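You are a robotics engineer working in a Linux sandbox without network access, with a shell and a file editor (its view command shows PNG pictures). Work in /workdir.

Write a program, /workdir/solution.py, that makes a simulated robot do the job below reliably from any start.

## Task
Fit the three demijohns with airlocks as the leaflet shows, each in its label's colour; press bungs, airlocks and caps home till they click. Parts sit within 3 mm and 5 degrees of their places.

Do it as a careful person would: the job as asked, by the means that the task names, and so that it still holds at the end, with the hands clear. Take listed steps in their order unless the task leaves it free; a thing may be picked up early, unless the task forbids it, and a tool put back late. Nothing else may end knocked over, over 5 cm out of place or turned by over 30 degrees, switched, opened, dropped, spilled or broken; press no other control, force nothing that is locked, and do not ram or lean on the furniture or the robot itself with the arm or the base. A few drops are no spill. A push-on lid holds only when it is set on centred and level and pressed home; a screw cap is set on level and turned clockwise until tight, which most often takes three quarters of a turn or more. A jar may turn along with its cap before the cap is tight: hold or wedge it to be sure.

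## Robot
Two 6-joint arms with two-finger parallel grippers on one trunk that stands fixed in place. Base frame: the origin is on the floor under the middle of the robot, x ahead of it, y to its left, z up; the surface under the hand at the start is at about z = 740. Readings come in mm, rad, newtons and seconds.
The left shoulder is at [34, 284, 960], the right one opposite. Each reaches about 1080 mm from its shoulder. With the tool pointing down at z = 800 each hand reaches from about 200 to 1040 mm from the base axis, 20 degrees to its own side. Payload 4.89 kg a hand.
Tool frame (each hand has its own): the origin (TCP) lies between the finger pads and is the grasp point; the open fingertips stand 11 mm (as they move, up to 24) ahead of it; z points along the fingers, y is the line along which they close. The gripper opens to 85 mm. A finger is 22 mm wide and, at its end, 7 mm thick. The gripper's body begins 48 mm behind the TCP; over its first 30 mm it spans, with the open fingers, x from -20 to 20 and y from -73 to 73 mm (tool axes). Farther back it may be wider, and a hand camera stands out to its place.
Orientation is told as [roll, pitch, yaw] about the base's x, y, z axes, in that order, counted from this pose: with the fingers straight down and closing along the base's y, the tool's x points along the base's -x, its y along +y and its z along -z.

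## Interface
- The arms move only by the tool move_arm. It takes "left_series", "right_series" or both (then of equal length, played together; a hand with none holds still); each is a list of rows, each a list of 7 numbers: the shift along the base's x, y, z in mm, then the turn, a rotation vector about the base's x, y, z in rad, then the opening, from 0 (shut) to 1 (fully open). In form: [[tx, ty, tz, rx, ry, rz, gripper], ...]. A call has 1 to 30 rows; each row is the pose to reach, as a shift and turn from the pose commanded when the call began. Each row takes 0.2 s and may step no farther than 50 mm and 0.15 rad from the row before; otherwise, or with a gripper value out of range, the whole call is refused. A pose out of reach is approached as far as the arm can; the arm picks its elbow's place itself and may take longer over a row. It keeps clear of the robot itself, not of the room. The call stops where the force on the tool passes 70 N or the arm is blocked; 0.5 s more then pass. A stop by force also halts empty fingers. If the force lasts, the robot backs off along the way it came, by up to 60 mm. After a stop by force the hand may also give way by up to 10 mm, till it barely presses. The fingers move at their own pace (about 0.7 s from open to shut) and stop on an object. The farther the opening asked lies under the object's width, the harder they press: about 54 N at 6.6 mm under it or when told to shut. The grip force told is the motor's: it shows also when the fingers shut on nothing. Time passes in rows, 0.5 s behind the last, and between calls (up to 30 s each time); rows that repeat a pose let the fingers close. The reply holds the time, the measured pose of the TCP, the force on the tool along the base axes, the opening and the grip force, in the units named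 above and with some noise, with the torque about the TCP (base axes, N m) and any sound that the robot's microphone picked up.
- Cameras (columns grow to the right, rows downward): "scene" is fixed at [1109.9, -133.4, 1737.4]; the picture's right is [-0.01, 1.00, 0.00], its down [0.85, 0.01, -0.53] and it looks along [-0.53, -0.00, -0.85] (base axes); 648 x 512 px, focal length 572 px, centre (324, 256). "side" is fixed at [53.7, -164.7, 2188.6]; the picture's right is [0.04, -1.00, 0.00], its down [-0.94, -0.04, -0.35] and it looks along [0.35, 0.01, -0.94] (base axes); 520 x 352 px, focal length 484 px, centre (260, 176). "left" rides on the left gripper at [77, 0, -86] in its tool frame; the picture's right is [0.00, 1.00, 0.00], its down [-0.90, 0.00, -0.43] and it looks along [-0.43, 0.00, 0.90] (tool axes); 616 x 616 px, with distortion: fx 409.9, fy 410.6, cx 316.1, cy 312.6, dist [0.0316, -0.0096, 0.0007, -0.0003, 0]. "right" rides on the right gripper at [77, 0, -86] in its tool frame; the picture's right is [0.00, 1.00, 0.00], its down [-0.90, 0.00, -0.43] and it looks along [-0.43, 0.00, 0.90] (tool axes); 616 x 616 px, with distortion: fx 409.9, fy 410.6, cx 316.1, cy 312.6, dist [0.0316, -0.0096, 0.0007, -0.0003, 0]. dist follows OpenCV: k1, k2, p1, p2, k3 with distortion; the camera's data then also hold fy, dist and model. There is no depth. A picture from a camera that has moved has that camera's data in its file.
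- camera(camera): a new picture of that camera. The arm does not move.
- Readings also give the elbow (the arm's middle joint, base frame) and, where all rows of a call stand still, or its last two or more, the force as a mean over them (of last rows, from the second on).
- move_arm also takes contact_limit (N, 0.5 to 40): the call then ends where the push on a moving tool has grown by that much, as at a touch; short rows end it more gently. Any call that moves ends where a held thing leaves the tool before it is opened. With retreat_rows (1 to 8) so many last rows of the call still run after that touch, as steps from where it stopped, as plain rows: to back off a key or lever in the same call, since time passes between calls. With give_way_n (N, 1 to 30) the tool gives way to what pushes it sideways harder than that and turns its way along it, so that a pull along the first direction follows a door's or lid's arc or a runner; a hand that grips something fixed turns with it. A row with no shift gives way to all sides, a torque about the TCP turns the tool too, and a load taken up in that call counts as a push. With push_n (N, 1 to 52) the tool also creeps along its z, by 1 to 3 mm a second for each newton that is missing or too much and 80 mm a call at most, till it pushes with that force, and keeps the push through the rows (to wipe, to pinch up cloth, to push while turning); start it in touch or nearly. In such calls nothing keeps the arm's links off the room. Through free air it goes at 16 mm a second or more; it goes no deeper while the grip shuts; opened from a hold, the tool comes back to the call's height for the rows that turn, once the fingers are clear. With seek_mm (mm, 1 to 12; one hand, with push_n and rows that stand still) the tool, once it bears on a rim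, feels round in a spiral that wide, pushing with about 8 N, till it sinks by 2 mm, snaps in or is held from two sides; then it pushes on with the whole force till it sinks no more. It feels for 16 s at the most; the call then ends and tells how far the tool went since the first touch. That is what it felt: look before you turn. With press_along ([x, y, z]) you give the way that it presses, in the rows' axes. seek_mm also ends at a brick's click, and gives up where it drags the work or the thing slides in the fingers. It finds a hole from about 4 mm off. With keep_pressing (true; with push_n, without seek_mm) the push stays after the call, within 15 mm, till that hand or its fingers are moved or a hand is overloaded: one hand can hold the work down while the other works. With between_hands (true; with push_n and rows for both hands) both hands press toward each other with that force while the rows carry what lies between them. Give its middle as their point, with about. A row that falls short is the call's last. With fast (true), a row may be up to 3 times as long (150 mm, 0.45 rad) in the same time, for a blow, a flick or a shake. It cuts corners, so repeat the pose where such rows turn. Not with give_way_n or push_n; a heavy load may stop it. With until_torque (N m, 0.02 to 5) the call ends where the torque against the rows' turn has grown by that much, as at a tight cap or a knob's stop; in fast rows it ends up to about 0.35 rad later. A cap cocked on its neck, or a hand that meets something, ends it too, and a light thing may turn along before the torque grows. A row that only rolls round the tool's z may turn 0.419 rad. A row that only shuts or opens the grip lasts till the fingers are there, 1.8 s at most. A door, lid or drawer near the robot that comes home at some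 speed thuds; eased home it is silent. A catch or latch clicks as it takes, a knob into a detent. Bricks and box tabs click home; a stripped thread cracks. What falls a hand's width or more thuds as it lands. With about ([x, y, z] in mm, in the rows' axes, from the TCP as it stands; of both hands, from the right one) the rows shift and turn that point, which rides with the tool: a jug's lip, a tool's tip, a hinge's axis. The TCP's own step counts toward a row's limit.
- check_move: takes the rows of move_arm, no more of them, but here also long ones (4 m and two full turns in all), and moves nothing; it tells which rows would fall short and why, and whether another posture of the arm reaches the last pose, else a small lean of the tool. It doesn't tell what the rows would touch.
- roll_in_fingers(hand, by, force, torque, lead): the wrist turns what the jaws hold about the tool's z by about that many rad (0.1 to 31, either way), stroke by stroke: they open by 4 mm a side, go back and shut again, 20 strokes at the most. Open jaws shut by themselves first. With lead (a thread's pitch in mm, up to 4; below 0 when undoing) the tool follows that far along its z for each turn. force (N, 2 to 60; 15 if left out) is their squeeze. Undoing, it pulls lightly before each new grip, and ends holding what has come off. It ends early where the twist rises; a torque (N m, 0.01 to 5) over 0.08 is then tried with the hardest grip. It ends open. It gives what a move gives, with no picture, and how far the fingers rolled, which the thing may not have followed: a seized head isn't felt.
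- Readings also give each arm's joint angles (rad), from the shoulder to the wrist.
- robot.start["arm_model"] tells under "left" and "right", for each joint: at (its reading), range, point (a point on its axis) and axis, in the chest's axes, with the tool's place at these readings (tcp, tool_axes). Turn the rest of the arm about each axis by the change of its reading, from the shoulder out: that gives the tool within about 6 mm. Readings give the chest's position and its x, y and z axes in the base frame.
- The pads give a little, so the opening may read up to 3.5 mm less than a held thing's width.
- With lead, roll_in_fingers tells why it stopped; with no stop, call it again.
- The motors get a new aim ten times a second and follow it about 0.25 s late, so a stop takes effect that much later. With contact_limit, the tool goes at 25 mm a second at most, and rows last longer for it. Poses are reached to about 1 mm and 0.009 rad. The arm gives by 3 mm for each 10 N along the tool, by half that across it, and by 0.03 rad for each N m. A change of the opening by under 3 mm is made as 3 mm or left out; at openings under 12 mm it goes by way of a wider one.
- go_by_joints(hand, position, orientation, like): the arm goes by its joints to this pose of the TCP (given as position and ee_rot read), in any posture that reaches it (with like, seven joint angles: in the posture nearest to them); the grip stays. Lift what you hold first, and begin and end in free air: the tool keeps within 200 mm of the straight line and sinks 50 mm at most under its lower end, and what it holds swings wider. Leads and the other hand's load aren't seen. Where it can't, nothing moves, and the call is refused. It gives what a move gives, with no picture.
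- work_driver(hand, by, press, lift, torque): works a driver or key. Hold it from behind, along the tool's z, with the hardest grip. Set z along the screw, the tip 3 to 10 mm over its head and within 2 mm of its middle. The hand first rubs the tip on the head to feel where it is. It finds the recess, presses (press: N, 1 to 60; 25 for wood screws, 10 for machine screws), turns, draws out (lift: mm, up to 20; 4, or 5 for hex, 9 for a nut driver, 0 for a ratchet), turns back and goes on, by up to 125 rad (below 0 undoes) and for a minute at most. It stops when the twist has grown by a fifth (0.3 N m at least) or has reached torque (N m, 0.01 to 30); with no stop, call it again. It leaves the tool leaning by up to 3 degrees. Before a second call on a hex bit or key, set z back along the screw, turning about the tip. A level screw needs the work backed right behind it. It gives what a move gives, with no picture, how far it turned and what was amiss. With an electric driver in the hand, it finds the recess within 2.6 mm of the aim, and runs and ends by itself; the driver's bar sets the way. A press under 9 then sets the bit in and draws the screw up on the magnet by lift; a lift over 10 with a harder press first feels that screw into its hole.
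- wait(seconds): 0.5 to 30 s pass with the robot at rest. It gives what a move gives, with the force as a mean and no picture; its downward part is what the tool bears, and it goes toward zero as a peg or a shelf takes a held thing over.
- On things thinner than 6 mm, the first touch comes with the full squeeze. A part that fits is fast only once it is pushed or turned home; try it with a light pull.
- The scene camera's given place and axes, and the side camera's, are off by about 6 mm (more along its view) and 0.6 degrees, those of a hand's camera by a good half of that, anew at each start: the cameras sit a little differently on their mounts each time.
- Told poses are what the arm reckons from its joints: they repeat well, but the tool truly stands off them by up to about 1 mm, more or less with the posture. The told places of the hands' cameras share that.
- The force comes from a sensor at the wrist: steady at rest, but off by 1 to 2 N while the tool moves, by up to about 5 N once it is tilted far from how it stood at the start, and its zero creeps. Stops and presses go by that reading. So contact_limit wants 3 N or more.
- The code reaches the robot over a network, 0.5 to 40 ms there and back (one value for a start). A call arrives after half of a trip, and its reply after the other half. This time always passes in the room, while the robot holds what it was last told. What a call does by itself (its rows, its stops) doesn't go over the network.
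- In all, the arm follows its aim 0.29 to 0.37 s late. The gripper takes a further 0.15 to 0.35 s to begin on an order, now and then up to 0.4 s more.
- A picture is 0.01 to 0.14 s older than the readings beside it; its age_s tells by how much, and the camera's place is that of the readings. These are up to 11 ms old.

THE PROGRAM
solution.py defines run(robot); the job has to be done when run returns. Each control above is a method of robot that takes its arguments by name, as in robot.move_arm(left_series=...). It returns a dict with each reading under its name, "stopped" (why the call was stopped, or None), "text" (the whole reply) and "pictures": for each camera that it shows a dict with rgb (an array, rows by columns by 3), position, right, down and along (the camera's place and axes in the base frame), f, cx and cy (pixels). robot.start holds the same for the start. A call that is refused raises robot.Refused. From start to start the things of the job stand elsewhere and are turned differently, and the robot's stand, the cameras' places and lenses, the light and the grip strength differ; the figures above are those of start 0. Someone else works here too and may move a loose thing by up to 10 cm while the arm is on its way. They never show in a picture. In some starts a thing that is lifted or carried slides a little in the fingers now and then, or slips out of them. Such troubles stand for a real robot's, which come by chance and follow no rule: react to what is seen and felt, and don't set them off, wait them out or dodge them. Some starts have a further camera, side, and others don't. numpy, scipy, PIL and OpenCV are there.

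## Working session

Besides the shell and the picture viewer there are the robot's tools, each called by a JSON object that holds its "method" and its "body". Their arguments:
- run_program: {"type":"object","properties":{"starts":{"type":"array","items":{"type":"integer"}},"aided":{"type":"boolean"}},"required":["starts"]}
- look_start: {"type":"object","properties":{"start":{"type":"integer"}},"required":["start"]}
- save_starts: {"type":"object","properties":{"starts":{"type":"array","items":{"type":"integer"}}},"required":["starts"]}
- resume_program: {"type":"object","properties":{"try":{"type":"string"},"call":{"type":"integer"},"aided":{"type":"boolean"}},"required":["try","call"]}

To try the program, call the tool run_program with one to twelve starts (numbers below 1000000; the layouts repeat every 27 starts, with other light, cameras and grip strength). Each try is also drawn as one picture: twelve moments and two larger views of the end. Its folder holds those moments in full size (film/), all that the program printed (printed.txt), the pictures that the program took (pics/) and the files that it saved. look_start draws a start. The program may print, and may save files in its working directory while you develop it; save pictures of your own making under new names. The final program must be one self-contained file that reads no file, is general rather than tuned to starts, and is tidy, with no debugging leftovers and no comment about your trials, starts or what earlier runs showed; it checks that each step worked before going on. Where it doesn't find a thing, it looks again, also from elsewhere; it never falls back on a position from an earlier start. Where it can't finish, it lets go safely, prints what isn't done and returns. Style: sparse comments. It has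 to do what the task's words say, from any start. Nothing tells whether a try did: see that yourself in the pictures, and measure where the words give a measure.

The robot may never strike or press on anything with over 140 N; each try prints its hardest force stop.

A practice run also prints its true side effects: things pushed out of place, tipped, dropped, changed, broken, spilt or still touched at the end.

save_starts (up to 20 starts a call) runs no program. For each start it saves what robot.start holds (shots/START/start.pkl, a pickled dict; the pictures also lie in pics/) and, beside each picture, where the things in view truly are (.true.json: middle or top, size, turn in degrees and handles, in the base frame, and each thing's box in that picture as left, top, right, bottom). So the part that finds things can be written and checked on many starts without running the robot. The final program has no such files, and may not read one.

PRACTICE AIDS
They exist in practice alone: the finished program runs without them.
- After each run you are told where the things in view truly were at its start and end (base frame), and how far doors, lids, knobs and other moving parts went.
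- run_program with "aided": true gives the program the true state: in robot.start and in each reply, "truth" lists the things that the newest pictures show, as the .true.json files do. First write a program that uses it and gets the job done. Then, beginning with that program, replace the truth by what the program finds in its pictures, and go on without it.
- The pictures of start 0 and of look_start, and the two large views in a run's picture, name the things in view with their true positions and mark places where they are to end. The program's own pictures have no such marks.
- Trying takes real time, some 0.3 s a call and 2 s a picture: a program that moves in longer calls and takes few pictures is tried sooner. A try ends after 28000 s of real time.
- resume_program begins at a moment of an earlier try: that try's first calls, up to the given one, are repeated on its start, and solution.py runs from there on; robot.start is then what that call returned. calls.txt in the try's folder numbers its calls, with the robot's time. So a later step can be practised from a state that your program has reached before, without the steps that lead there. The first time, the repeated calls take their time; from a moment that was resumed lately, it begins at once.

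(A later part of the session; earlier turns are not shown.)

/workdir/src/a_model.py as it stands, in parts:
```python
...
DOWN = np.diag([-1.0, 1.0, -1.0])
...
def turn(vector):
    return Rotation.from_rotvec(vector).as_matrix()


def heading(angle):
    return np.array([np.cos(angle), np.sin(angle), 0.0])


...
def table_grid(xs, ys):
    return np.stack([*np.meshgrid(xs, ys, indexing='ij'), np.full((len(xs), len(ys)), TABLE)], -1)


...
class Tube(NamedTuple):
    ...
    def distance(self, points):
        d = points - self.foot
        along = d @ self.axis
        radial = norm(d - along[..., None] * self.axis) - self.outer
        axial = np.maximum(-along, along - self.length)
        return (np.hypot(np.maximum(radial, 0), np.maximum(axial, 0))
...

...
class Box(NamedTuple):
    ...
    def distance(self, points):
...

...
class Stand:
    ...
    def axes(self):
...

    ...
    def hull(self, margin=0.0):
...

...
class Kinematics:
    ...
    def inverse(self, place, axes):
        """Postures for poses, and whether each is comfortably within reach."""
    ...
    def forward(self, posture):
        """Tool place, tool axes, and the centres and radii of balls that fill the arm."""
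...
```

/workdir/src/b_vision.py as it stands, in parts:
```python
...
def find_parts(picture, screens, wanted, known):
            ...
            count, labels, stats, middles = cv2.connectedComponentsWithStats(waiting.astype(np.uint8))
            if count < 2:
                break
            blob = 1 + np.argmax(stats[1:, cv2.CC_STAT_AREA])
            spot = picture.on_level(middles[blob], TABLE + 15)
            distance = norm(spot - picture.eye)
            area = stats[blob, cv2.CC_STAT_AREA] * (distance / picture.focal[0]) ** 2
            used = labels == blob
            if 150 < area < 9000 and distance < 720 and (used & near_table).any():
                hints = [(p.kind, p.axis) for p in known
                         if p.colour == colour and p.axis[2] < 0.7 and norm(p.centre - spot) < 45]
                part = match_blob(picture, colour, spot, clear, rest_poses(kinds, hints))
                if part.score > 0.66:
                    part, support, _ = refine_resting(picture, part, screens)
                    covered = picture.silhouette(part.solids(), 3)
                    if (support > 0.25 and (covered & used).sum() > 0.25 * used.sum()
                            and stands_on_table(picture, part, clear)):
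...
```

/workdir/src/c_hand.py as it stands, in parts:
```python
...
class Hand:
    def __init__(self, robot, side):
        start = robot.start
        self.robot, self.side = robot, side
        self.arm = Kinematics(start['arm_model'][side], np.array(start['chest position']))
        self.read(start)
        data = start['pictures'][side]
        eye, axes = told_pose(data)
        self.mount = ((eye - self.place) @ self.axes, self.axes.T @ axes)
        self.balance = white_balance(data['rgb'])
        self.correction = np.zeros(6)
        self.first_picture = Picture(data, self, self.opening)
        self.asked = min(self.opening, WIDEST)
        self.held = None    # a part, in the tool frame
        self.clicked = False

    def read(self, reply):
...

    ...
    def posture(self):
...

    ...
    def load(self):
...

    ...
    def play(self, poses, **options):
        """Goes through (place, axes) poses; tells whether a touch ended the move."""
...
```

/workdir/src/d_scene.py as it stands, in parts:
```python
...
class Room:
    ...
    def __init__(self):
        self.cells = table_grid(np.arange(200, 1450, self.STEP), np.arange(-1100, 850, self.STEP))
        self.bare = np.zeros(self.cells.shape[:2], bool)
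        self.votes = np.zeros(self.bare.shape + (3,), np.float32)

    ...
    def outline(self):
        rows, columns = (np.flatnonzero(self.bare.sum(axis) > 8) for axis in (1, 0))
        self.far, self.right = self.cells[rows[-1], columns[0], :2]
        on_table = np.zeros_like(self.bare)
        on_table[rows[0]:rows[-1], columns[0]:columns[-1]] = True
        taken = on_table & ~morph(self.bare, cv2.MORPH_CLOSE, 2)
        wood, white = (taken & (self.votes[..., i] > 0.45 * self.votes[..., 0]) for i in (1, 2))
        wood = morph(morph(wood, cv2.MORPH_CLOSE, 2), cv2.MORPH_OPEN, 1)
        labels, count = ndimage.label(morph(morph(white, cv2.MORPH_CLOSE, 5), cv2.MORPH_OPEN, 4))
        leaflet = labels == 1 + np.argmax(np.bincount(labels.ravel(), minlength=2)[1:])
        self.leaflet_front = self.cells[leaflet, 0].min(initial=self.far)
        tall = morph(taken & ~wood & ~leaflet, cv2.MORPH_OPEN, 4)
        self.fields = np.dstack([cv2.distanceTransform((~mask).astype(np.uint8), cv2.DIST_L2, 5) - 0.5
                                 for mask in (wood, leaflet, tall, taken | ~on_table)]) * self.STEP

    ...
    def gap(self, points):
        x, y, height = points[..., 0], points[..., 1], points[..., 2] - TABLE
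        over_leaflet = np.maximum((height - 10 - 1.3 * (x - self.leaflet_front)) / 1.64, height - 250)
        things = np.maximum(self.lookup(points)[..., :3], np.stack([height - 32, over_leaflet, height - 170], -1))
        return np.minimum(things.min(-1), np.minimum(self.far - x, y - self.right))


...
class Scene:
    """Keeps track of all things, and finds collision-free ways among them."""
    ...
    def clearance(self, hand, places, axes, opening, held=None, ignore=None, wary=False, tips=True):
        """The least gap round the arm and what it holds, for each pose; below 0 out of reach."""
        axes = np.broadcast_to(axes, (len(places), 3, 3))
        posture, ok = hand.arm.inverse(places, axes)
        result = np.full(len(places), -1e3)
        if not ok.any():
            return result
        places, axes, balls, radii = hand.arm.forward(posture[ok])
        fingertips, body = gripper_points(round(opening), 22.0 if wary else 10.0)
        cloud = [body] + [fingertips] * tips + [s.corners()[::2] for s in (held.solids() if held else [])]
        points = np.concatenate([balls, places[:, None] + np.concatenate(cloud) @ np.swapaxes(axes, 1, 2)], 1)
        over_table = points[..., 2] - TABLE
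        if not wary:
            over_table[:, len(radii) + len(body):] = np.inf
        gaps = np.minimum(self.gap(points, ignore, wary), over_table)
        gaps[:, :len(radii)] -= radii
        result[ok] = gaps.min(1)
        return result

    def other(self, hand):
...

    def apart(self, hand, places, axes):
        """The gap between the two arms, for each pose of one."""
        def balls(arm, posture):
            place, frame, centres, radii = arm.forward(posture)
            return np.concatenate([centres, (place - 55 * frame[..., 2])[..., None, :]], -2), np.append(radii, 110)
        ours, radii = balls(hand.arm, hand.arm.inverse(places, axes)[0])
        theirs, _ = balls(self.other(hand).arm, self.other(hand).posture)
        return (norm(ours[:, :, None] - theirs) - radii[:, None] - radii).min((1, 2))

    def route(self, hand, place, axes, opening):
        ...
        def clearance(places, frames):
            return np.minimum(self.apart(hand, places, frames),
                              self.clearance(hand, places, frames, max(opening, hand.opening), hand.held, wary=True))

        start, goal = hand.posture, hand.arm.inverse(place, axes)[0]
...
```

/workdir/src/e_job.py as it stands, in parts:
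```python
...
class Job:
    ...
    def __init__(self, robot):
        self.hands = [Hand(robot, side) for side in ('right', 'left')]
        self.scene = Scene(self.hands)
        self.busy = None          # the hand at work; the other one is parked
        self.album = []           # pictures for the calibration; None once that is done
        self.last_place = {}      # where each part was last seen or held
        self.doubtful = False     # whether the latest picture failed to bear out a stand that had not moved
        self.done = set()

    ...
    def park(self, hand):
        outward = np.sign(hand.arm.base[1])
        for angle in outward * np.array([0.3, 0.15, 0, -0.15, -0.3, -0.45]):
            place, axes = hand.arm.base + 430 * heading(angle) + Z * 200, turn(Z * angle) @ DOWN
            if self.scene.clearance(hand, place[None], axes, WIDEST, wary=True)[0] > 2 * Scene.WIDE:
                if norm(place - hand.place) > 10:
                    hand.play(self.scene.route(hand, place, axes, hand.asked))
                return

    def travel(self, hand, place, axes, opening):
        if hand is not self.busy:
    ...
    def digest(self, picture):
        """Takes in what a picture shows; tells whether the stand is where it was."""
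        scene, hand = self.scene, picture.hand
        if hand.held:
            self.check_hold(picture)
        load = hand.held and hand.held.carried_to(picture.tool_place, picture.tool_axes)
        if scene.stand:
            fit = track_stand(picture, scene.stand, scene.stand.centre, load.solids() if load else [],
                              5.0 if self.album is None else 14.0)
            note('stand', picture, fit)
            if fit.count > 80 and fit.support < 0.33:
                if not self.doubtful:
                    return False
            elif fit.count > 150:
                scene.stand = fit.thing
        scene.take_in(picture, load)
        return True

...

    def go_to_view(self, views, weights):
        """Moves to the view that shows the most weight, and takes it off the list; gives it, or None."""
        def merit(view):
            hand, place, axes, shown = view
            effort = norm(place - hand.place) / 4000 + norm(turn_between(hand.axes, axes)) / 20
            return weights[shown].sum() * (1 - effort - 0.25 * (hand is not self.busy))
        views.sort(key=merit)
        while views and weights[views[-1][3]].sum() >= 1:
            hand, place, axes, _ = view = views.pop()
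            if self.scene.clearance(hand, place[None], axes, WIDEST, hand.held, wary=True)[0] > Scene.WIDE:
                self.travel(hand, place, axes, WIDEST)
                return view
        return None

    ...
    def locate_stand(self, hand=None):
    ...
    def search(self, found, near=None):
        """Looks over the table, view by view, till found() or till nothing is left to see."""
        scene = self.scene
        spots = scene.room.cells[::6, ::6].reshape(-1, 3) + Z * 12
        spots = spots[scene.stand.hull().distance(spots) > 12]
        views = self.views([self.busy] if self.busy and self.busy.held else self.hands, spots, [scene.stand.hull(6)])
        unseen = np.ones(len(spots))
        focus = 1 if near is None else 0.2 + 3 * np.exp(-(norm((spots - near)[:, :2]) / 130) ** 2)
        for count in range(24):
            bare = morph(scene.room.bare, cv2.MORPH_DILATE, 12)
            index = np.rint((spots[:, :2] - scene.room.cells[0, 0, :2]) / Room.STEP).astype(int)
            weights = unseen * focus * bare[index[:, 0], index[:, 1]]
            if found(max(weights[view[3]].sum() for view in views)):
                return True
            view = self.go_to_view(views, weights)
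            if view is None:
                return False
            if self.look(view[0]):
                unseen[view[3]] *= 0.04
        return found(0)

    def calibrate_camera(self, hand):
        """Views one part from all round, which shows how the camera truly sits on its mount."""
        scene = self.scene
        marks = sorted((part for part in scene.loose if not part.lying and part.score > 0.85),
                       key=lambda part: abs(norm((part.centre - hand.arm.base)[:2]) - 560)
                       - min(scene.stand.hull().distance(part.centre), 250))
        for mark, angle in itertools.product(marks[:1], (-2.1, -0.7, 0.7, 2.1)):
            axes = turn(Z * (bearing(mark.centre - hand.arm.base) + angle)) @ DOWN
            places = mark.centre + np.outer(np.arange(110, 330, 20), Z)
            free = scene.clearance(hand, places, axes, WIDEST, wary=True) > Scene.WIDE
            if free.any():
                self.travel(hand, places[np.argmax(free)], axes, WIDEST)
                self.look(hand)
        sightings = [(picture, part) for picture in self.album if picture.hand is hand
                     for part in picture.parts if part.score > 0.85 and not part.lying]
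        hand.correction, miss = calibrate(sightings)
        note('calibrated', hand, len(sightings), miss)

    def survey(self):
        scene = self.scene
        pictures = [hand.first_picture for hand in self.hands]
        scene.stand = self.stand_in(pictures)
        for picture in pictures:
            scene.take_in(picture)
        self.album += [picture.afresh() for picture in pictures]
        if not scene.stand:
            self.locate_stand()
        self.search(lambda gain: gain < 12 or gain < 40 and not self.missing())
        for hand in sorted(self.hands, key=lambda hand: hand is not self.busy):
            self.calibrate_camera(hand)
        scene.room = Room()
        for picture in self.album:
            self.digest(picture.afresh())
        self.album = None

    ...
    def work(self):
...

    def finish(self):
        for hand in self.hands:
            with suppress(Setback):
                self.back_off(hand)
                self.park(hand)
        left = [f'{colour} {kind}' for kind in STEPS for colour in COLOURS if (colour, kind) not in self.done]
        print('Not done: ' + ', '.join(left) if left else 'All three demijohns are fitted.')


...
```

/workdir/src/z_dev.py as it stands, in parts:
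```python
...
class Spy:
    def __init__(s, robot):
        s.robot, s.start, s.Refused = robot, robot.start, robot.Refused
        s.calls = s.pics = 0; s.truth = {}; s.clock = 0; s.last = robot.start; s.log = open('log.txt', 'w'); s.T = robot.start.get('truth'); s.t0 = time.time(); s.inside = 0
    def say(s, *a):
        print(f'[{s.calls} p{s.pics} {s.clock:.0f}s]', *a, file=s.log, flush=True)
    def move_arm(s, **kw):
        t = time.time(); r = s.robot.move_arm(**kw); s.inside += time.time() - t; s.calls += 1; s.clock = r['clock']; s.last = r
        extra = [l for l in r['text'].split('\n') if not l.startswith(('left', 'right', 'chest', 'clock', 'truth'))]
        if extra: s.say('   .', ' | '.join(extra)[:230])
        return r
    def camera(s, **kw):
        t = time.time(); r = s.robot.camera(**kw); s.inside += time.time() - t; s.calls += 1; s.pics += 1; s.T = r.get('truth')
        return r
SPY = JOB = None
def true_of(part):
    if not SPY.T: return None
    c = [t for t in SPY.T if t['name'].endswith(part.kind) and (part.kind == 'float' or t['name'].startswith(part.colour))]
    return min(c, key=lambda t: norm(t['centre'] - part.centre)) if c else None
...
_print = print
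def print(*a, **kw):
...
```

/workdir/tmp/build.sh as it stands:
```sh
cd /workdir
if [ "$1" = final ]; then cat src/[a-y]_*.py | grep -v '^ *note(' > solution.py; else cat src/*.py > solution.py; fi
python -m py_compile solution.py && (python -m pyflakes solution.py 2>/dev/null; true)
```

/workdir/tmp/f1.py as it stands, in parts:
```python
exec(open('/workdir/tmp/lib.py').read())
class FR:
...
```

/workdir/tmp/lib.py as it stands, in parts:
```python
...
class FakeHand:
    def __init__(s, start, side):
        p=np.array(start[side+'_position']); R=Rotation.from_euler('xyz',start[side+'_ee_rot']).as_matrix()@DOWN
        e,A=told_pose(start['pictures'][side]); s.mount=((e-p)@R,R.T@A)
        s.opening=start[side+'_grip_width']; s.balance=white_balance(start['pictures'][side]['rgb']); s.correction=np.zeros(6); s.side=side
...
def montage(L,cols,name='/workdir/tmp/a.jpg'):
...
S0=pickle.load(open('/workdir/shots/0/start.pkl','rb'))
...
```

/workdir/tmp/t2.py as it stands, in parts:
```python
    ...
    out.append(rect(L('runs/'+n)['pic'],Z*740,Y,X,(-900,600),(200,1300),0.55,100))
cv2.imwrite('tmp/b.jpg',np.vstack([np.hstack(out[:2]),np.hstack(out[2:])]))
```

```bash
cd /workdir && cat runs/009_start0/log.txt | cut -c1-200; ls runs/009_start0 runs/009_start0/pics | head -30
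```

```text
[0 p0 0s] found right 0.87/586 [ 669.9 -141.9] 0.0 err [-0.1 -1.9] 0.0
[3 p1 7s] stand left 0.80/138 [ 665.3 -136.6] -2.9
[3 p1 7s] !!! Trying again: no free way for the left hand
[4 p2 7s] stand left 0.81/138 [ 665.4 -136.5] -2.9
[4 p2 7s] found right 0.87/586 [ 669.9 -141.9] 0.0
[6 p3 14s] stand left 0.97/29 [ 673.2 -141.9] 0.1
[8 p4 17s] stand left 0.98/36 [ 673.7 -133.7] 0.5
[8 p4 17s] !!! Trying again: no free way for the left hand
[9 p5 17s] stand left 0.98/36 [ 673.1 -133.6] 0.3
[9 p5 17s] found right 0.87/586 [ 669.9 -141.9] 0.0
[11 p6 24s] stand left 0.94/53 [ 672.1 -133.3] 0.1
[13 p7 27s] stand left 0.95/34 [ 666.6 -141.9] -0.1
[13 p7 27s] !!! Trying again: no free way for the left hand
[14 p8 27s] stand left 0.96/30 [ 666.2 -141.8] -0.4
[14 p8 27s] found right 0.87/586 [ 669.9 -141.9] 0.0
[16 p9 33s] stand left 0.93/30 [ 666.5 -141.8] -0.4
[18 p10 36s] stand left 0.98/36 [ 673.7 -133.5] 0.4
[18 p10 36s] !!! Trying again: no free way for the left hand
[19 p11 36s] stand left 0.98/36 [ 673.1 -133.4] 0.4
[19 p11 36s] found right 0.87/586 [ 669.9 -141.9] 0.0
[21 p12 43s] stand left 0.94/54 [ 672.6 -133.1] 0.1
[23 p13 47s] stand left 0.97/29 [ 672.5 -141.9] -0.2
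[23 p13 47s] !!! Trying again: no free way for the left hand
[24 p14 47s] stand left 0.97/30 [ 672.6 -141.9] -0.2
[24 p14 47s] found right 0.87/586 [ 669.9 -141.9] 0.0
[26 p15 53s] stand left 0.97/30 [ 672.6 -141.9] -0.2
[28 p16 56s] stand left 0.98/36 [ 673.5 -133.6] 0.4
[28 p16 56s] !!! Trying again: no free way for the left hand
[29 p17 56s] stand left 0.98/36 [ 672.9 -133.5] 0.3
[29 p17 56s] found right 0.87/586 [ 669.9 -141.9] 0.0
[31 p18 63s] stand left 0.93/54 [ 672.6 -133.4] 0.2
[33 p19 67s] stand left 0.97/30 [ 673.2 -141.9] -0.0
[33 p19 67s] !!! Trying again: no free way for the left hand
[34 p20 67s] stand left 0.95/34 [ 667.1 -141.9] 0.0
[34 p20 67s] found right 0.87/586 [ 669.9 -141.9] 0.0
[36 p21 72s] stand left 0.95/34 [ 667.1 -141.9] 0.0
[38 p22 76s] stand left 0.98/36 [ 673.8 -133.6] 0.4
[38 p22 76s] !!! Trying again: no free way for the left hand
[39 p23 76s] stand left 0.98/37 [ 673.5 -133.5] 0.4
[39 p23 76s] found right 0.87/586 [ 669.9 -141.9] 0.0
[41 p24 82s] stand left 0.93/53 [ 672.6 -133.6] 0.2
[43 p25 86s] stand left 0.98/29 [ 673.1 -141.9] -0.0
[43 p25 86s] !!! Trying again: no free way for the left hand
[44 p26 86s] stand left 0.98/30 [ 673.2 -141.9] -0.0
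[46 p26 94s] !!! Not done: red collar, yellow collar, blue collar, red bung, yellow bung, blue bung, red airlock, yellow airlock, blue airlock, red float, yellow float, blue float, red cap, yellow cap
[46 p26 94s] !!! calls 46 pics 26 clock 94 real 123 in robot 69
runs/009_start0:
calls.txt
film
film.png
log.txt
pics
printed.txt
solution.py
states.pkl

runs/009_start0/pics:
000_left.json
000_left.png
000_right.json
000_right.png
000_scene.json
000_scene.png
000_side.json
000_side.png
004_left.json
004_left.png
005_left.json
005_left.png
008_left.json
008_left.png
010_left.json
010_left.png
011_left.json
011_left.png
015_left.json
```

View /workdir/runs/009_start0/film.png

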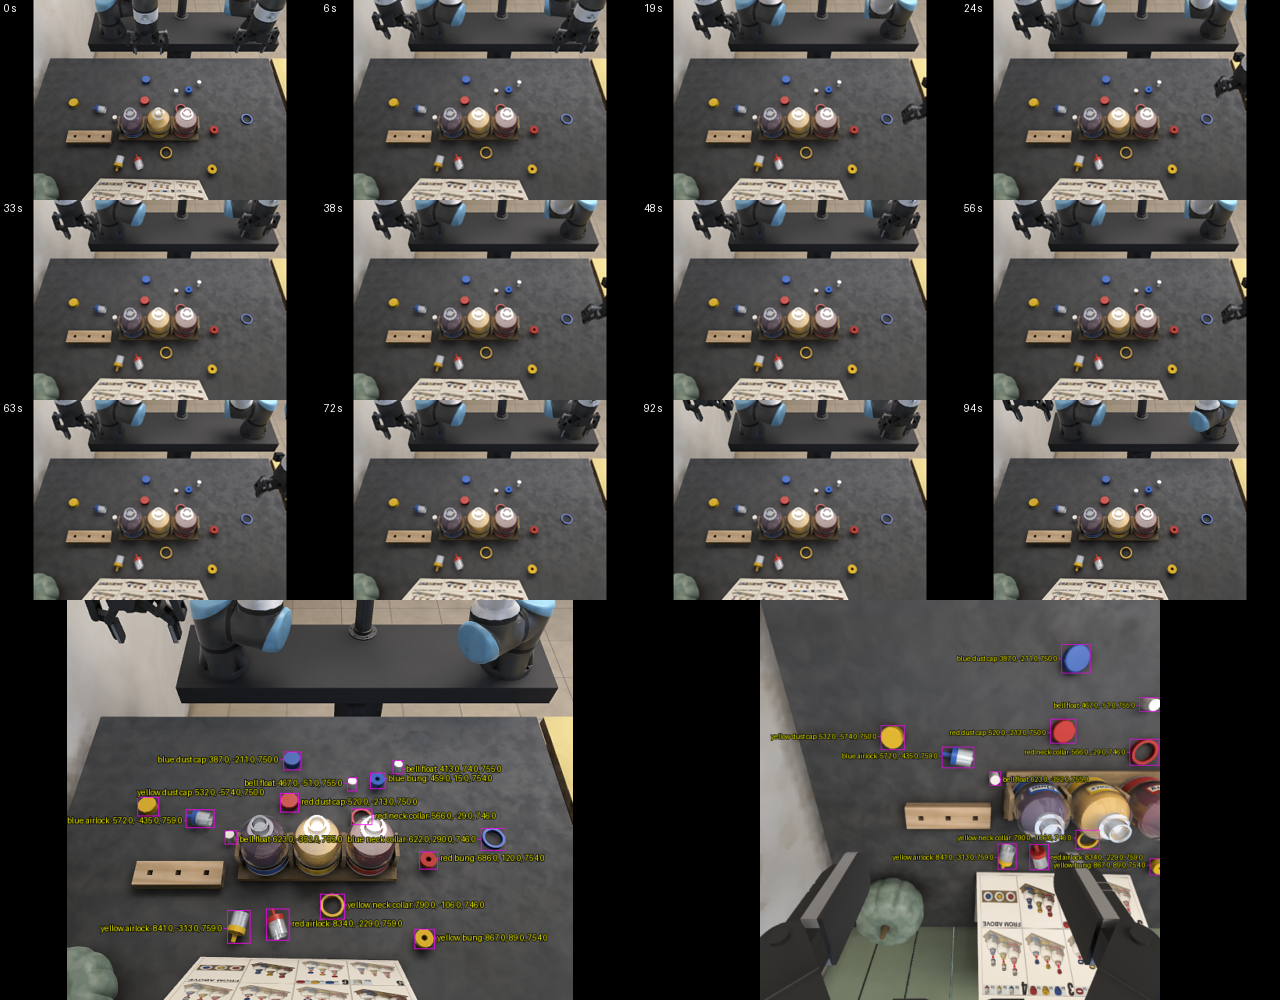

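```bash
cd /workdir && head -12 runs/009_start0/calls.txt | cut -c1-200; cat runs/009_start0/pics/004_left.json; python - <<'E'
import re
s=open('src/z_dev.py').read()
s=s.replace("""        extra = [l for l""","""        s.tape('move', kw, r)
        extra = [l for l""")
s=s.replace("""s.T = r.get('truth')
        return r""","""s.T = r.get('truth')
        s.tape('camera', kw, r)
        return r
    def tape(s, what, kw, r):
        r = dict(r); r['pictures'] = {k: {a: b for a, b in v.items() if a != 'rgb'} for k, v in r.get('pictures', {}).items()}
        with open('tape.pkl', 'ab') as f: pickle.dump((what, kw, r), f)""")
s=s.replace("s.t0 = time.time(); s.inside = 0","s.t0 = time.time(); s.inside = 0\n        s.tape('start', {}, robot.start)")
open('src/z_dev.py','w').write(s)
E
bash tmp/build.sh
```

```text
1 5.8 s move_arm
2 7.1 s move_arm
3 7.1 s camera
4 8.2 s camera
5 13.5 s move_arm
6 13.5 s camera
7 17.2 s move_arm
8 17.2 s camera
9 18.6 s camera
10 23.7 s move_arm
11 23.8 s camera
12 27.3 s move_arm
{"position": [421.8, 249.6, 1175.7], "right": [-0.001, 1.0, -0.0005], "down": [0.902, 0.0011, 0.4316], "along": [0.4316, -0.0, -0.902], "f": 409.9, "cx": 316.1, "cy": 312.6, "fy": 410.6, "dist": [0.0316, -0.0096, 0.0007, -0.0003, 0], "model": "radial", "age_s": 0.022}
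```

```bash
cd /workdir && cat > tmp/replay.py <<'E'
"""exec this, then: job = replay(run, stop=N). Runs src against a tape."""
import pickle, json, glob, os, sys
for f in sorted(glob.glob('/workdir/src/*.py')):
    exec(compile(open(f).read(), f, 'exec'))
exec(open('/workdir/tmp/lib.py').read().split('\n',3)[3])
class End(BaseException): pass
def load_all(f):
    out=[]
    with open(f,'rb') as h:
        while True:
            try: out.append(pickle.load(h))
            except EOFError: return out
def rundir(run):
    return glob.glob(f'/workdir/runs/{int(run):03d}_*')[0]
def rgb_of(f): return cv2.imread(f)[...,::-1].copy()
def pic_files(run): return [f for f in sorted(glob.glob(rundir(run)+'/pics/*.png'),key=lambda f:int(os.path.basename(f).split('_')[0])) if not os.path.basename(f).startswith('000')]
class Tape:
    class Refused(Exception): pass
    def __init__(s, run, stop=None, strict=False):
        d=rundir(run); s.files=pic_files(run); s.stop=stop; s.strict=strict
        s.T=load_all(d+'/tape.pkl'); s.start=s.T[0][2]; s.i=0; s.p=0
        for k,v in s.start['pictures'].items(): v['rgb']=rgb_of(f'{d}/pics/000_{k}.png')
    def step(s, what, kw):
        if s.i==s.stop or s.i+1>=len(s.T): raise End('end')
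        s.i+=1; w,k,r=s.T[s.i]
        if w!=what or set(k)!=set(kw): raise End(f'diverged at {s.i}: {w} {list(k)} vs {what} {list(kw)}')
        return r
    def move_arm(s, **kw): return s.step('move',kw)
    def camera(s, **kw):
        r=dict(s.step('camera',kw)); r['pictures']={k:dict(v,rgb=rgb_of(s.files[s.p])) for k,v in r['pictures'].items()}; s.p+=1
        return r
def replay(run, stop=None, robot=None):
    global SPY, JOB
    os.makedirs('/workdir/tmp/rp',exist_ok=True); os.chdir('/workdir/tmp/rp')
    for f in glob.glob('*.pkl'): os.remove(f)
    SPY=Spy(robot or Tape(run,stop)); JOB=Job(SPY)
    try: JOB.work()
    except End as e: _print(e); JOB.tb=sys.exc_info()[2]
    os.chdir('/workdir')
    return JOB
def frames(job):
    tb=job.tb; out={}
    while tb: out[tb.tb_frame.f_code.co_name]=tb.tb_frame.f_locals; tb=tb.tb_next
    return out
def room_image(r):
    im = np.dstack([r.fields[..., i] < 0 for i in range(3)]).astype('u1') * 200 + r.bare[..., None].astype('u1') * 55
    return cv2.resize(im[::-1,::-1], None, fx=2, fy=2, interpolation=0)
E
cat > tmp/r1.py <<'E'
exec(open('/workdir/tmp/replay.py').read())
class Kin:
    class Refused(Exception): pass
    def __init__(s):
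        s.start=S0; s.r=dict(S0); s.files=pic_files(9); s.n=0
    def move_arm(s,**kw):
        for side in ('left','right'):
            if side+'_series' in kw:
                row=np.array(kw[side+'_series'][-1]); s.r[side+'_position']=np.array(s.r[side+'_position'])+row[:3]
                s.r[side+'_ee_rot']=(Rotation.from_rotvec(row[3:6])*Rotation.from_euler('xyz',s.r[side+'_ee_rot'])).as_euler('xyz')
        return dict(s.r,stopped=None,text='')
    def camera(s,camera):
        f=s.files[s.n]; s.n+=1
        return dict(pictures={camera:dict(json.load(open(f[:-3]+'json')),rgb=rgb_of(f))})
old=Scene.route
def route(self,*a):
    try: return old(self,*a)
    except Setback: raise End('x')
Scene.route=route
job=replay(9,robot=Kin())
F=frames(job); v=F['go_to_view']; h=v['hand']; sc=job.scene
print(h.place,h.posture,'->',v['place'],v['axes'][:,0],h.arm.inverse(v['place'],v['axes']))
print(sc.room.far,sc.room.right,sc.room.leaflet_front, sc.other(h).place)
print(sc.apart(h,v['place'][None],v['axes'][None]), sc.clearance(h,v['place'][None],v['axes'],85,wary=True))
print(sc.apart(h,h.place[None],h.axes[None]), sc.clearance(h,h.place[None],h.axes,85,wary=True))
cv2.imwrite('tmp/a.png',room_image(sc.room))
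E
python tmp/r1.py
```

```text
x
[ 500.  250. 1090.] [-0.08 -0.09  1.79  0.    0.   -0.08] -> [ 400. -250. 1090.] [-1.  0.  0.] (array([-0.92,  0.62,  0.88,  0.  ,  0.  , -0.92]), np.True_)
1065.0 -625.0 905.0 [ 490. -420. 1160.]
[-15.31] [162.]
[428.66] [162.]/workdir/src/d_scene.py:42: RuntimeWarning: overflow encountered in multiply
  self.fields = np.dstack([cv2.distanceTransform((~mask).astype(np.uint8), cv2.DIST_L2, 5) - 0.5
```

```bash
cd /workdir && python - <<'E'
def sub(f,a,b,n=1):
    s=open(f).read(); assert s.count(a)>=1,(f,a); open(f,'w').write(s.replace(a,b) if n==0 else s.replace(a,b,n))
d='src/d_scene.py'; e='src/e_job.py'; c='src/c_hand.py'
sub(d,"""        self.fields = np.dstack([cv2.distanceTransform((~mask).astype(np.uint8), cv2.DIST_L2, 5) - 0.5
                                 for mask in (wood, leaflet, tall, taken | ~on_table)]) * self.STEP""",
"""        self.fields = np.dstack([cv2.distanceTransform((~mask).astype(np.uint8), cv2.DIST_L2, 5).clip(0, 1e3) - 0.5
                                 for mask in (wood, leaflet, tall, taken | ~on_table)]) * self.STEP""")
sub(d,"""        result[ok] = gaps.min(1)
""","""        result[ok] = np.minimum(gaps.min(1), self.apart(hand, posture[ok]) - self.WIDE)
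""")
sub(d,'''    def apart(self, hand, places, axes):
        """The gap between the two arms, for each pose of one."""
        def balls(arm, posture):
            place, frame, centres, radii = arm.forward(posture)
            return np.concatenate([centres, (place - 55 * frame[..., 2])[..., None, :]], -2), np.append(radii, 110)
        ours, radii = balls(hand.arm, hand.arm.inverse(places, axes)[0])
        theirs, _ = balls(self.other(hand).arm, self.other(hand).posture)
''','''    def apart(self, hand, postures):
        """The gap to the other arm where that is parked, for each posture."""
        def balls(arm, posture):
            place, frame, centres, radii = arm.forward(posture)
            gripper = (place - 55 * frame[..., 2])[..., None, :]
            return np.concatenate([centres[..., 9::2, :], gripper], -2), np.append(radii[9::2] + 10, 110)
        ours, radii = balls(hand.arm, postures)
        theirs, _ = balls(self.other(hand).arm, self.other(hand).parked)
''')
sub(d,"""            return np.minimum(self.apart(hand, places, frames),
                              self.clearance(hand, places, frames, max(opening, hand.opening), hand.held, wary=True))
""","""            return self.clearance(hand, places, frames, max(opening, hand.opening), hand.held, wary=True)
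""")
sub(c,"""        self.asked = min""","""        self.parked = self.posture    # where the arm stands while the other one works
        self.asked = min""")
sub(e,"""np.array([0.3, 0.15, 0, -0.15, -0.3, -0.45]):
            place, axes = hand.arm.base + 430 * heading(angle) + Z * 200, turn(Z * angle) @ DOWN""","""np.array([0.45, 0.3, 0.15, 0, -0.15, -0.3, -0.45]):
            place, axes = hand.arm.base + 380 * heading(angle) + Z * 200, turn(Z * angle) @ DOWN""")
sub(e,"""                    hand.play(self.scene.route(hand, place, axes, hand.asked))
                return
""","""                    hand.play(self.scene.route(hand, place, axes, hand.asked))
                break
        hand.parked = hand.posture
""")
sub(e,"""        if not scene.stand:
            self.locate_stand()
""","""        for hand in self.hands:
            self.park(hand)
        if not scene.stand:
            self.locate_stand()
""")
sub(e,"elif fit.count > 150:","elif fit.count > 250:")
sub(e,"""        self.busy = None          # the hand at work""","""        self.busy = self.hands[0]  # the hand at work""")
sub(e,"[self.busy] if self.busy and self.busy.held","[self.busy] if self.busy.held")
E
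cat > tmp/ed.py <<'E'
def sub(f,a,b,n=1):
    f={'a':'src/a_model.py','b':'src/b_vision.py','c':'src/c_hand.py','d':'src/d_scene.py','e':'src/e_job.py','z':'src/z_dev.py'}.get(f,f)
    f='/workdir/'+f
    s=open(f).read(); assert s.count(a)>=1,(f,a); assert n==0 or s.count(a)==1,('many',f,a); open(f,'w').write(s.replace(a,b))
E
bash tmp/build.sh
```

```text
(no output)
```

{"method": "run_program", "body": {"starts": [0], "aided": true}}

```text
start 0: the program ran to its end; ended at 101 s after 28 calls; force stops 0; side effects: none; picture: runs/010_start0/film.png
truly, at the start (base frame, mm): red neck collar middle [566.0, -29.0, 746.0], turned -90.0 degrees; bell float middle [467.0, -51.0, 755.0], turned 118.0 degrees; yellow neck collar middle [790.0, -106.0, 746.0], turned -110.0 degrees; bell float middle [413.0, 74.0, 755.0], turned -44.0 degrees; blue neck collar middle [622.0, 290.0, 746.0], turned 112.0 degrees; bell float middle [623.0, -352.0, 755.0], turned 97.0 degrees; red bung middle [686.0, 120.0, 754.0], turned 135.0 degrees; red airlock middle [834.0, -229.0, 759.0], turned -160.0 degrees; red dust cap middle [520.0, -213.0, 750.0], turned 154.0 degrees; yellow bung middle [867.0, 89.0, 754.0], turned 144.0 degrees; yellow airlock middle [841.0, -313.0, 759.0], turned -11.0 degrees; yellow dust cap middle [532.0, -574.0, 750.0], turned 56.0 degrees; blue bung middle [459.0, 15.0, 754.0], turned -114.0 degrees; blue airlock middle [572.0, -435.0, 759.0], turned -101.0 degrees; blue dust cap middle [387.0, -211.0, 750.0], turned -5.0 degrees; demijohn stand middle [670.0, -140.0, 827.0], turned -90.0 degrees
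truly, at the end (base frame, mm): red neck collar middle [566.0, -29.0, 746.0], turned -90.0 degrees; bell float middle [467.0, -51.0, 755.0], turned 118.0 degrees; yellow neck collar middle [790.0, -106.0, 746.0], turned -110.0 degrees; bell float middle [413.0, 74.0, 755.0], turned -44.0 degrees; blue neck collar middle [622.0, 290.0, 746.0], turned 112.0 degrees; bell float middle [623.0, -352.0, 755.0], turned 97.0 degrees; red bung middle [686.0, 120.0, 754.0], turned 135.0 degrees; red airlock middle [834.0, -229.0, 759.0], turned -160.0 degrees; red dust cap middle [520.0, -213.0, 750.0], turned 154.0 degrees; yellow bung middle [867.0, 89.0, 754.0], turned 144.0 degrees; yellow airlock middle [841.0, -313.0, 759.0], turned -11.0 degrees; yellow dust cap middle [532.0, -574.0, 750.0], turned 56.0 degrees; blue bung middle [459.0, 15.0, 754.0], turned -114.0 degrees; blue airlock middle [572.0, -435.0, 759.0], turned -101.0 degrees; blue dust cap middle [387.0, -211.0, 750.0], turned -5.0 degrees
Trying again: blue collar
Trying again: no free way for the right hand
Trying again: no free way for the right hand
Trying again: no free way for the right hand
Trying again: no free way for the right hand
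Trying again: no free way for the right hand
Trying again: no free way for the right hand
Trying again: no free way for the right hand
Trying again: no free way for the right hand
Not done: red collar, yellow collar, blue collar, red bung, yellow bung, blue bung, red airlock, yellow airlock, blue airlock, red float, yellow float, blue float, red cap, yellow cap, blue cap
calls 28 pics 16 clock 101 real 129 in robot 66
```

```bash
cd /workdir && cat runs/010_start0/log.txt | cut -c1-200; cat > tmp/r2.py <<'E'
exec(open('/workdir/tmp/replay.py').read())
job=replay(int(sys.argv[1]),int(sys.argv[2]))
cv2.imwrite('tmp/a.png',room_image(job.scene.room))
montage([cv2.resize(cv2.imread(f),(308,308),interpolation=3) for f in pic_files(sys.argv[1])[:15]],5,'tmp/b.jpg')
E
python tmp/r2.py 10 28
```

```text
[0 p0 0s] found right 0.87/586 [ 669.9 -141.9] 0.0 err [-0.1 -1.9] 0.0
[4 p1 15s] stand right 0.77/123 [ 668.8 -141.2] -0.8
[6 p2 19s] stand right 0.67/481 [ 670.1 -142.4] -0.1 err [ 0.1 -2.4] -0.1
[8 p3 24s] stand right 0.74/173 [ 669.4 -142. ] 0.4
[10 p4 29s] stand right 0.81/294 [ 671.2 -141. ] 0.0 err [ 1.2 -1. ] 0.0
[12 p5 36s] stand right 0.49/65 [ 682.6 -157.2] -3.7
[14 p6 40s] stand right 0.89/47 [ 671.7 -147.3] -0.1
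[16 p7 45s] stand right 0.85/80 [ 669.7 -139.2] 0.4
[16 p7 45s] calibrated right [ 2.2 -2.6 -0.5] [-3.2 -0.7  0.1] (26, 0.13353683127365912)
[16 p7 45s] calibrated left [0. 0. 0.] [0. 0. 0.] (7, 0.0)
[16 p7 45s] stand right 0.88/613 [ 669.4 -140.1] 0.0
[16 p7 45s] stand left 0.82/260 [ 672.4 -136.8] 0.6
[16 p7 45s] stand right 0.80/124 [ 669.5 -140.5] -0.4
[16 p7 45s] stand right 0.67/490 [ 670.6 -140.4] -0.2
[16 p7 45s] stand right 0.82/172 [ 669.1 -140.4] 0.1
[16 p7 45s] stand right 0.82/293 [ 669.6 -140.5] 0.1
[16 p7 45s] stand right 0.86/41 [ 669.4 -146.6] 0.8
[16 p7 45s] stand right 0.89/47 [ 670.6 -145.8] -0.1
[16 p7 45s] stand right 0.84/91 [ 670.2 -136.4] 0.3
[16 p7 45s] room far 1125.0 right -805.0 leaflet 905.0 missing {}
[16 p7 45s]      blue collar [621.3 289.7 746. ] 0.91 
[16 p7 45s]      white float [412.3  73.3 755.5] 0.97 
[16 p7 45s]      red cap [ 518.6 -213.1  750.5] 0.97 
[16 p7 45s]      red collar [565.4 -29.7 746. ] 0.93 
[16 p7 45s]      blue cap [ 386.2 -210.7  750.5] 0.98 
[16 p7 45s]      blue bung [458.7  14.5 754. ] 0.97 
[16 p7 45s]      white float [466.7 -51.2 755.5] 0.93 
[16 p7 45s]      white float [ 622.  -352.9  755.5] 0.97 
[16 p7 45s]      red bung [685.  119.8 754. ] 0.98 
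[16 p7 45s]      yellow collar [ 789.9 -106.6  746. ] 0.81 
[16 p7 45s]      yellow bung [866.5  88.2 754. ] 0.95 
[16 p7 45s]      red airlock [ 834.2 -227.4  759. ] 0.92 
[16 p7 45s]      yellow airlock [ 841.9 -311.8  759. ] 0.94 
[16 p7 45s]      yellow cap [ 530.6 -574.5  750.5] 0.96 
[16 p7 45s]      blue airlock [ 570.9 -435.1  759. ] 0.91 
[16 p7 45s]      white float [ 186.8 -516.8  755.5] 0.72 
[16 p7 45s] ===== collar blue real 63 in robot 31
[16 p7 45s] !!! Trying again: blue collar
[18 p8 68s] stand right 0.79/243 [ 669.1 -138.8] 0.5
[18 p8 68s] !!! Trying again: no free way for the right hand
[20 p9 73s] stand right 0.82/324 [ 668.7 -139.1] 0.6
[20 p9 73s] !!! Trying again: no free way for the right hand
[21 p10 73s] stand right 0.85/324 [ 668.8 -139.1] 0.5
[21 p10 73s] !!! Trying again: no free way for the right hand
[22 p11 73s] stand right 0.83/324 [ 668.6 -139.4] 0.6
[22 p11 73s] !!! Trying again: no free way for the right hand
[23 p12 73s] stand right 0.81/325 [ 668.7 -139.2] 0.6
[23 p12 73s] !!! Trying again: no free way for the right hand
[24 p13 73s] stand right 0.84/323 [ 668.8 -139.2] 0.5
[24 p13 73s] !!! Trying again: no free way for the right hand
[25 p14 73s] stand right 0.85/324 [ 668.7 -139.1] 0.5
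[25 p14 73s] !!! Trying again: no free way for the right hand
[26 p15 73s] stand right 0.84/324 [ 668.8 -139.1] 0.5
[26 p15 73s] !!! Trying again: no free way for the right hand
[27 p16 73s] stand right 0.84/324 [ 668.7 -139.1] 0.6
[28 p16 101s] !!! Not done: red collar, yellow collar, blue collar, red bung, yellow bung, blue bung, red airlock, yellow airlock, blue airlock, red float, yellow float, blue float, red cap, yellow ca
[28 p16 101s] !!! calls 28 pics 16 clock 101 real 129 in robot 66
Trying again: blue collar
Trying again: no free way for the right hand
Trying again: no free way for the right hand
Trying again: no free way for the right hand
Trying again: no free way for the right hand
Trying again: no free way for the right hand
Trying again: no free way for the right hand
Trying again: no free way for the right hand
Trying again: no free way for the right hand
```

View /workdir/tmp/b.jpg

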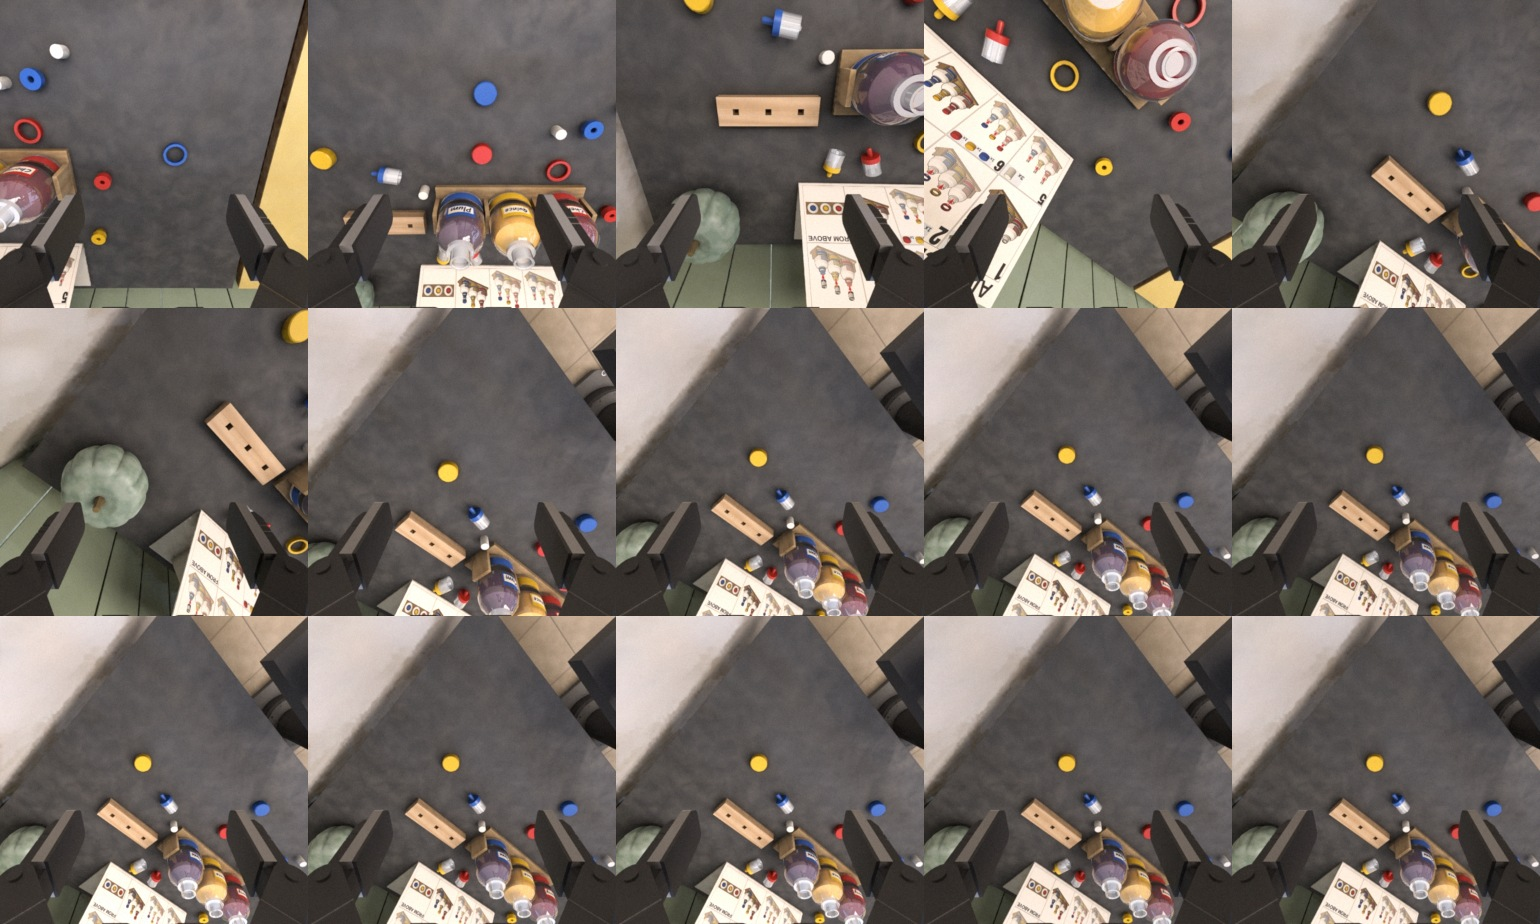

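View /workdir/tmp/a.png

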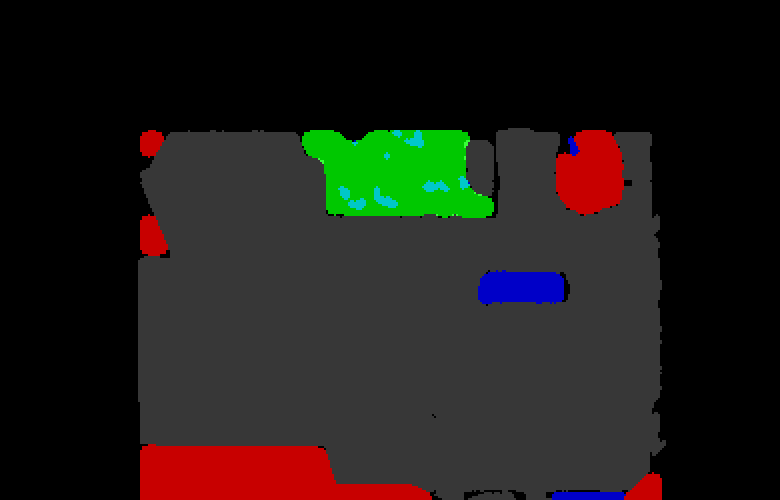

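```bash
cd /workdir && python - <<'E'
exec(open('tmp/ed.py').read())
sub('d',"""        self.far, self.right = self.cells[rows[-1], columns[0], :2]
""","""        self.far, self.right = self.cells[rows[-1], columns[0], :2] + [-10, 30]
""")
sub('d',"""        leaflet = labels == 1 + np.argmax(np.bincount(labels.ravel(), minlength=2)[1:])
""","""        leaflet = np.maximum.accumulate(labels == 1 + np.argmax(np.bincount(labels.ravel(), minlength=2)[1:]))
""")
sub('d',"""        return np.minimum(things.min(-1), np.minimum(self.far - x, y - self.right))
""","""        things = np.maximum(things.min(-1), self.cells[0, 0, 0] - x)
        return np.minimum(things, np.minimum(self.far - x, y - self.right))
""")
sub('d',"table_grid(np.arange(200, 1450, self.STEP)","table_grid(np.arange(250, 1450, self.STEP)")
sub('b',"if 150 < area < 9000 and distance < 720 and","if 150 < area < 9000 and distance < 720 and spot[0] > 250 and")
sub('e',"""                       - min(scene.stand.hull().distance(part.centre), 250))""","""                       - min(scene.stand.hull().distance(part.centre), part.centre[1] - scene.room.right - 100, 220))""")
E
bash tmp/build.sh
cat > tmp/r1.py <<'E'
exec(open('/workdir/tmp/replay.py').read())
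T=load_all(rundir(10)+'/tape.pkl')
job=replay(10,8)
sc=job.scene
for h in job.hands:
    print(h.side,h.place,sc.clearance(h,h.place[None],h.axes,85,wary=True), sc.apart(h,h.posture[None]))
    print(sc.clearance(h,np.array([[621,290,900.]]),DOWN,85,wary=True))
E
python tmp/r1.py
```

```text
Trying again: the right hand fell short
diverged at 2: move ['left_series'] vs camera ['camera']
right [ 440.2 -420.  1160.2] [25.49] [394.15]
[-1000.]
left [ 525.6  195.4 1127.4] [133.76] [151.76]
[74.91]
```

{"method": "run_program", "body": {"starts": [0], "aided": true}}

```text
start 0: the program ran to its end; ended at 149 s after 59 calls; force stops 0; side effects: al collar2 is still touched; picture: runs/011_start0/film.png
truly, at the start (base frame, mm): red neck collar middle [566.0, -29.0, 746.0], turned -90.0 degrees; bell float middle [467.0, -51.0, 755.0], turned 118.0 degrees; yellow neck collar middle [790.0, -106.0, 746.0], turned -110.0 degrees; bell float middle [413.0, 74.0, 755.0], turned -44.0 degrees; blue neck collar middle [622.0, 290.0, 746.0], turned 112.0 degrees; bell float middle [623.0, -352.0, 755.0], turned 97.0 degrees; red bung middle [686.0, 120.0, 754.0], turned 135.0 degrees; red airlock middle [834.0, -229.0, 759.0], turned -160.0 degrees; red dust cap middle [520.0, -213.0, 750.0], turned 154.0 degrees; yellow bung middle [867.0, 89.0, 754.0], turned 144.0 degrees; yellow airlock middle [841.0, -313.0, 759.0], turned -11.0 degrees; yellow dust cap middle [532.0, -574.0, 750.0], turned 56.0 degrees; blue bung middle [459.0, 15.0, 754.0], turned -114.0 degrees; blue airlock middle [572.0, -435.0, 759.0], turned -101.0 degrees; blue dust cap middle [387.0, -211.0, 750.0], turned -5.0 degrees; demijohn stand middle [670.0, -140.0,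 827.0], turned -90.0 degrees
truly, at the end (base frame, mm): red neck collar middle [566.0, -29.0, 746.0], turned -90.0 degrees; bell float middle [467.0, -51.0, 755.0], turned 118.0 degrees; yellow neck collar middle [790.0, -106.0, 746.0], turned -110.0 degrees; bell float middle [413.0, 74.0, 755.0], turned -44.0 degrees; blue neck collar middle [669.0, -260.0, 898.0], turned 7.0 degrees; bell float middle [623.0, -352.0, 755.0], turned 97.0 degrees; red bung middle [686.0, 120.0, 754.0], turned 135.0 degrees; red airlock middle [834.0, -229.0, 759.0], turned -160.0 degrees; red dust cap middle [520.0, -213.0, 750.0], turned 154.0 degrees; yellow bung middle [867.0, 89.0, 754.0], turned 144.0 degrees; yellow airlock middle [841.0, -313.0, 759.0], turned -11.0 degrees; yellow dust cap middle [532.0, -574.0, 750.0], turned 56.0 degrees; blue bung middle [459.0, 15.0, 754.0], turned -114.0 degrees; blue airlock middle [572.0, -435.0, 759.0], turned -101.0 degrees; blue dust cap middle [387.0, -211.0, 750.0], turned -5.0 degrees; demijohn stand middle [670.0, -140.0, 827.0], turned -90.0 degrees
Traceback (most recent call last):
  File "solution.py", line 1871, in run
    JOB.work()
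    ~~~~~~~~^^
  File "solution.py", line 1777, in work
    if not self.persist(lambda: self.advance(kind, colour), lambda: (colour, kind) in self.done):
           ~~~~~~~~~~~~^^^^^^^^^^^^^^^^^^^^^^^^^^^^^^^^^^^^^^^^^^^^^^^^^^^^^^^^^^^^^^^^^^^^^^^^^
  File "solution.py", line 1764, in persist
    step()
    ~~~~^^
  File "solution.py", line 1777, in <lambda>
    if not self.persist(lambda: self.advance(kind, colour), lambda: (colour, kind) in self.done):
                                ~~~~~~~~~~~~^^^^^^^^^^^^^^
  File "solution.py", line 1745, in advance
    self.insert(hand, kind, colour)
    ~~~~~~~~~~~^^^^^^^^^^^^^^^^^^^^
  File "solution.py", line 1684, in insert
    note('descended', hand, touched, proud, travel)
    ~~~~^^^^^^^^^^^^^^^^^^^^^^^^^^^^^^^^^^^^^^^^^^^
  File "solution.py", line 1852, in note
    h = a[0]; say(tag, *[np.round(v, 1) for v in a[1:]], 'click' * h.clicked, 'F', SPY.last[h.side + '_ft_force'], 'w', h.opening, h.grip)
                         ~~~~~~~~^^^^^^
numpy._core._exceptions._UFuncOutputCastingError: Cannot cast ufunc 'multiply' output from dtype('float64') to dtype('bool') with casting rule 'same_kind'

calls 59 pics 22 clock 149 real 136 in robot 96
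```

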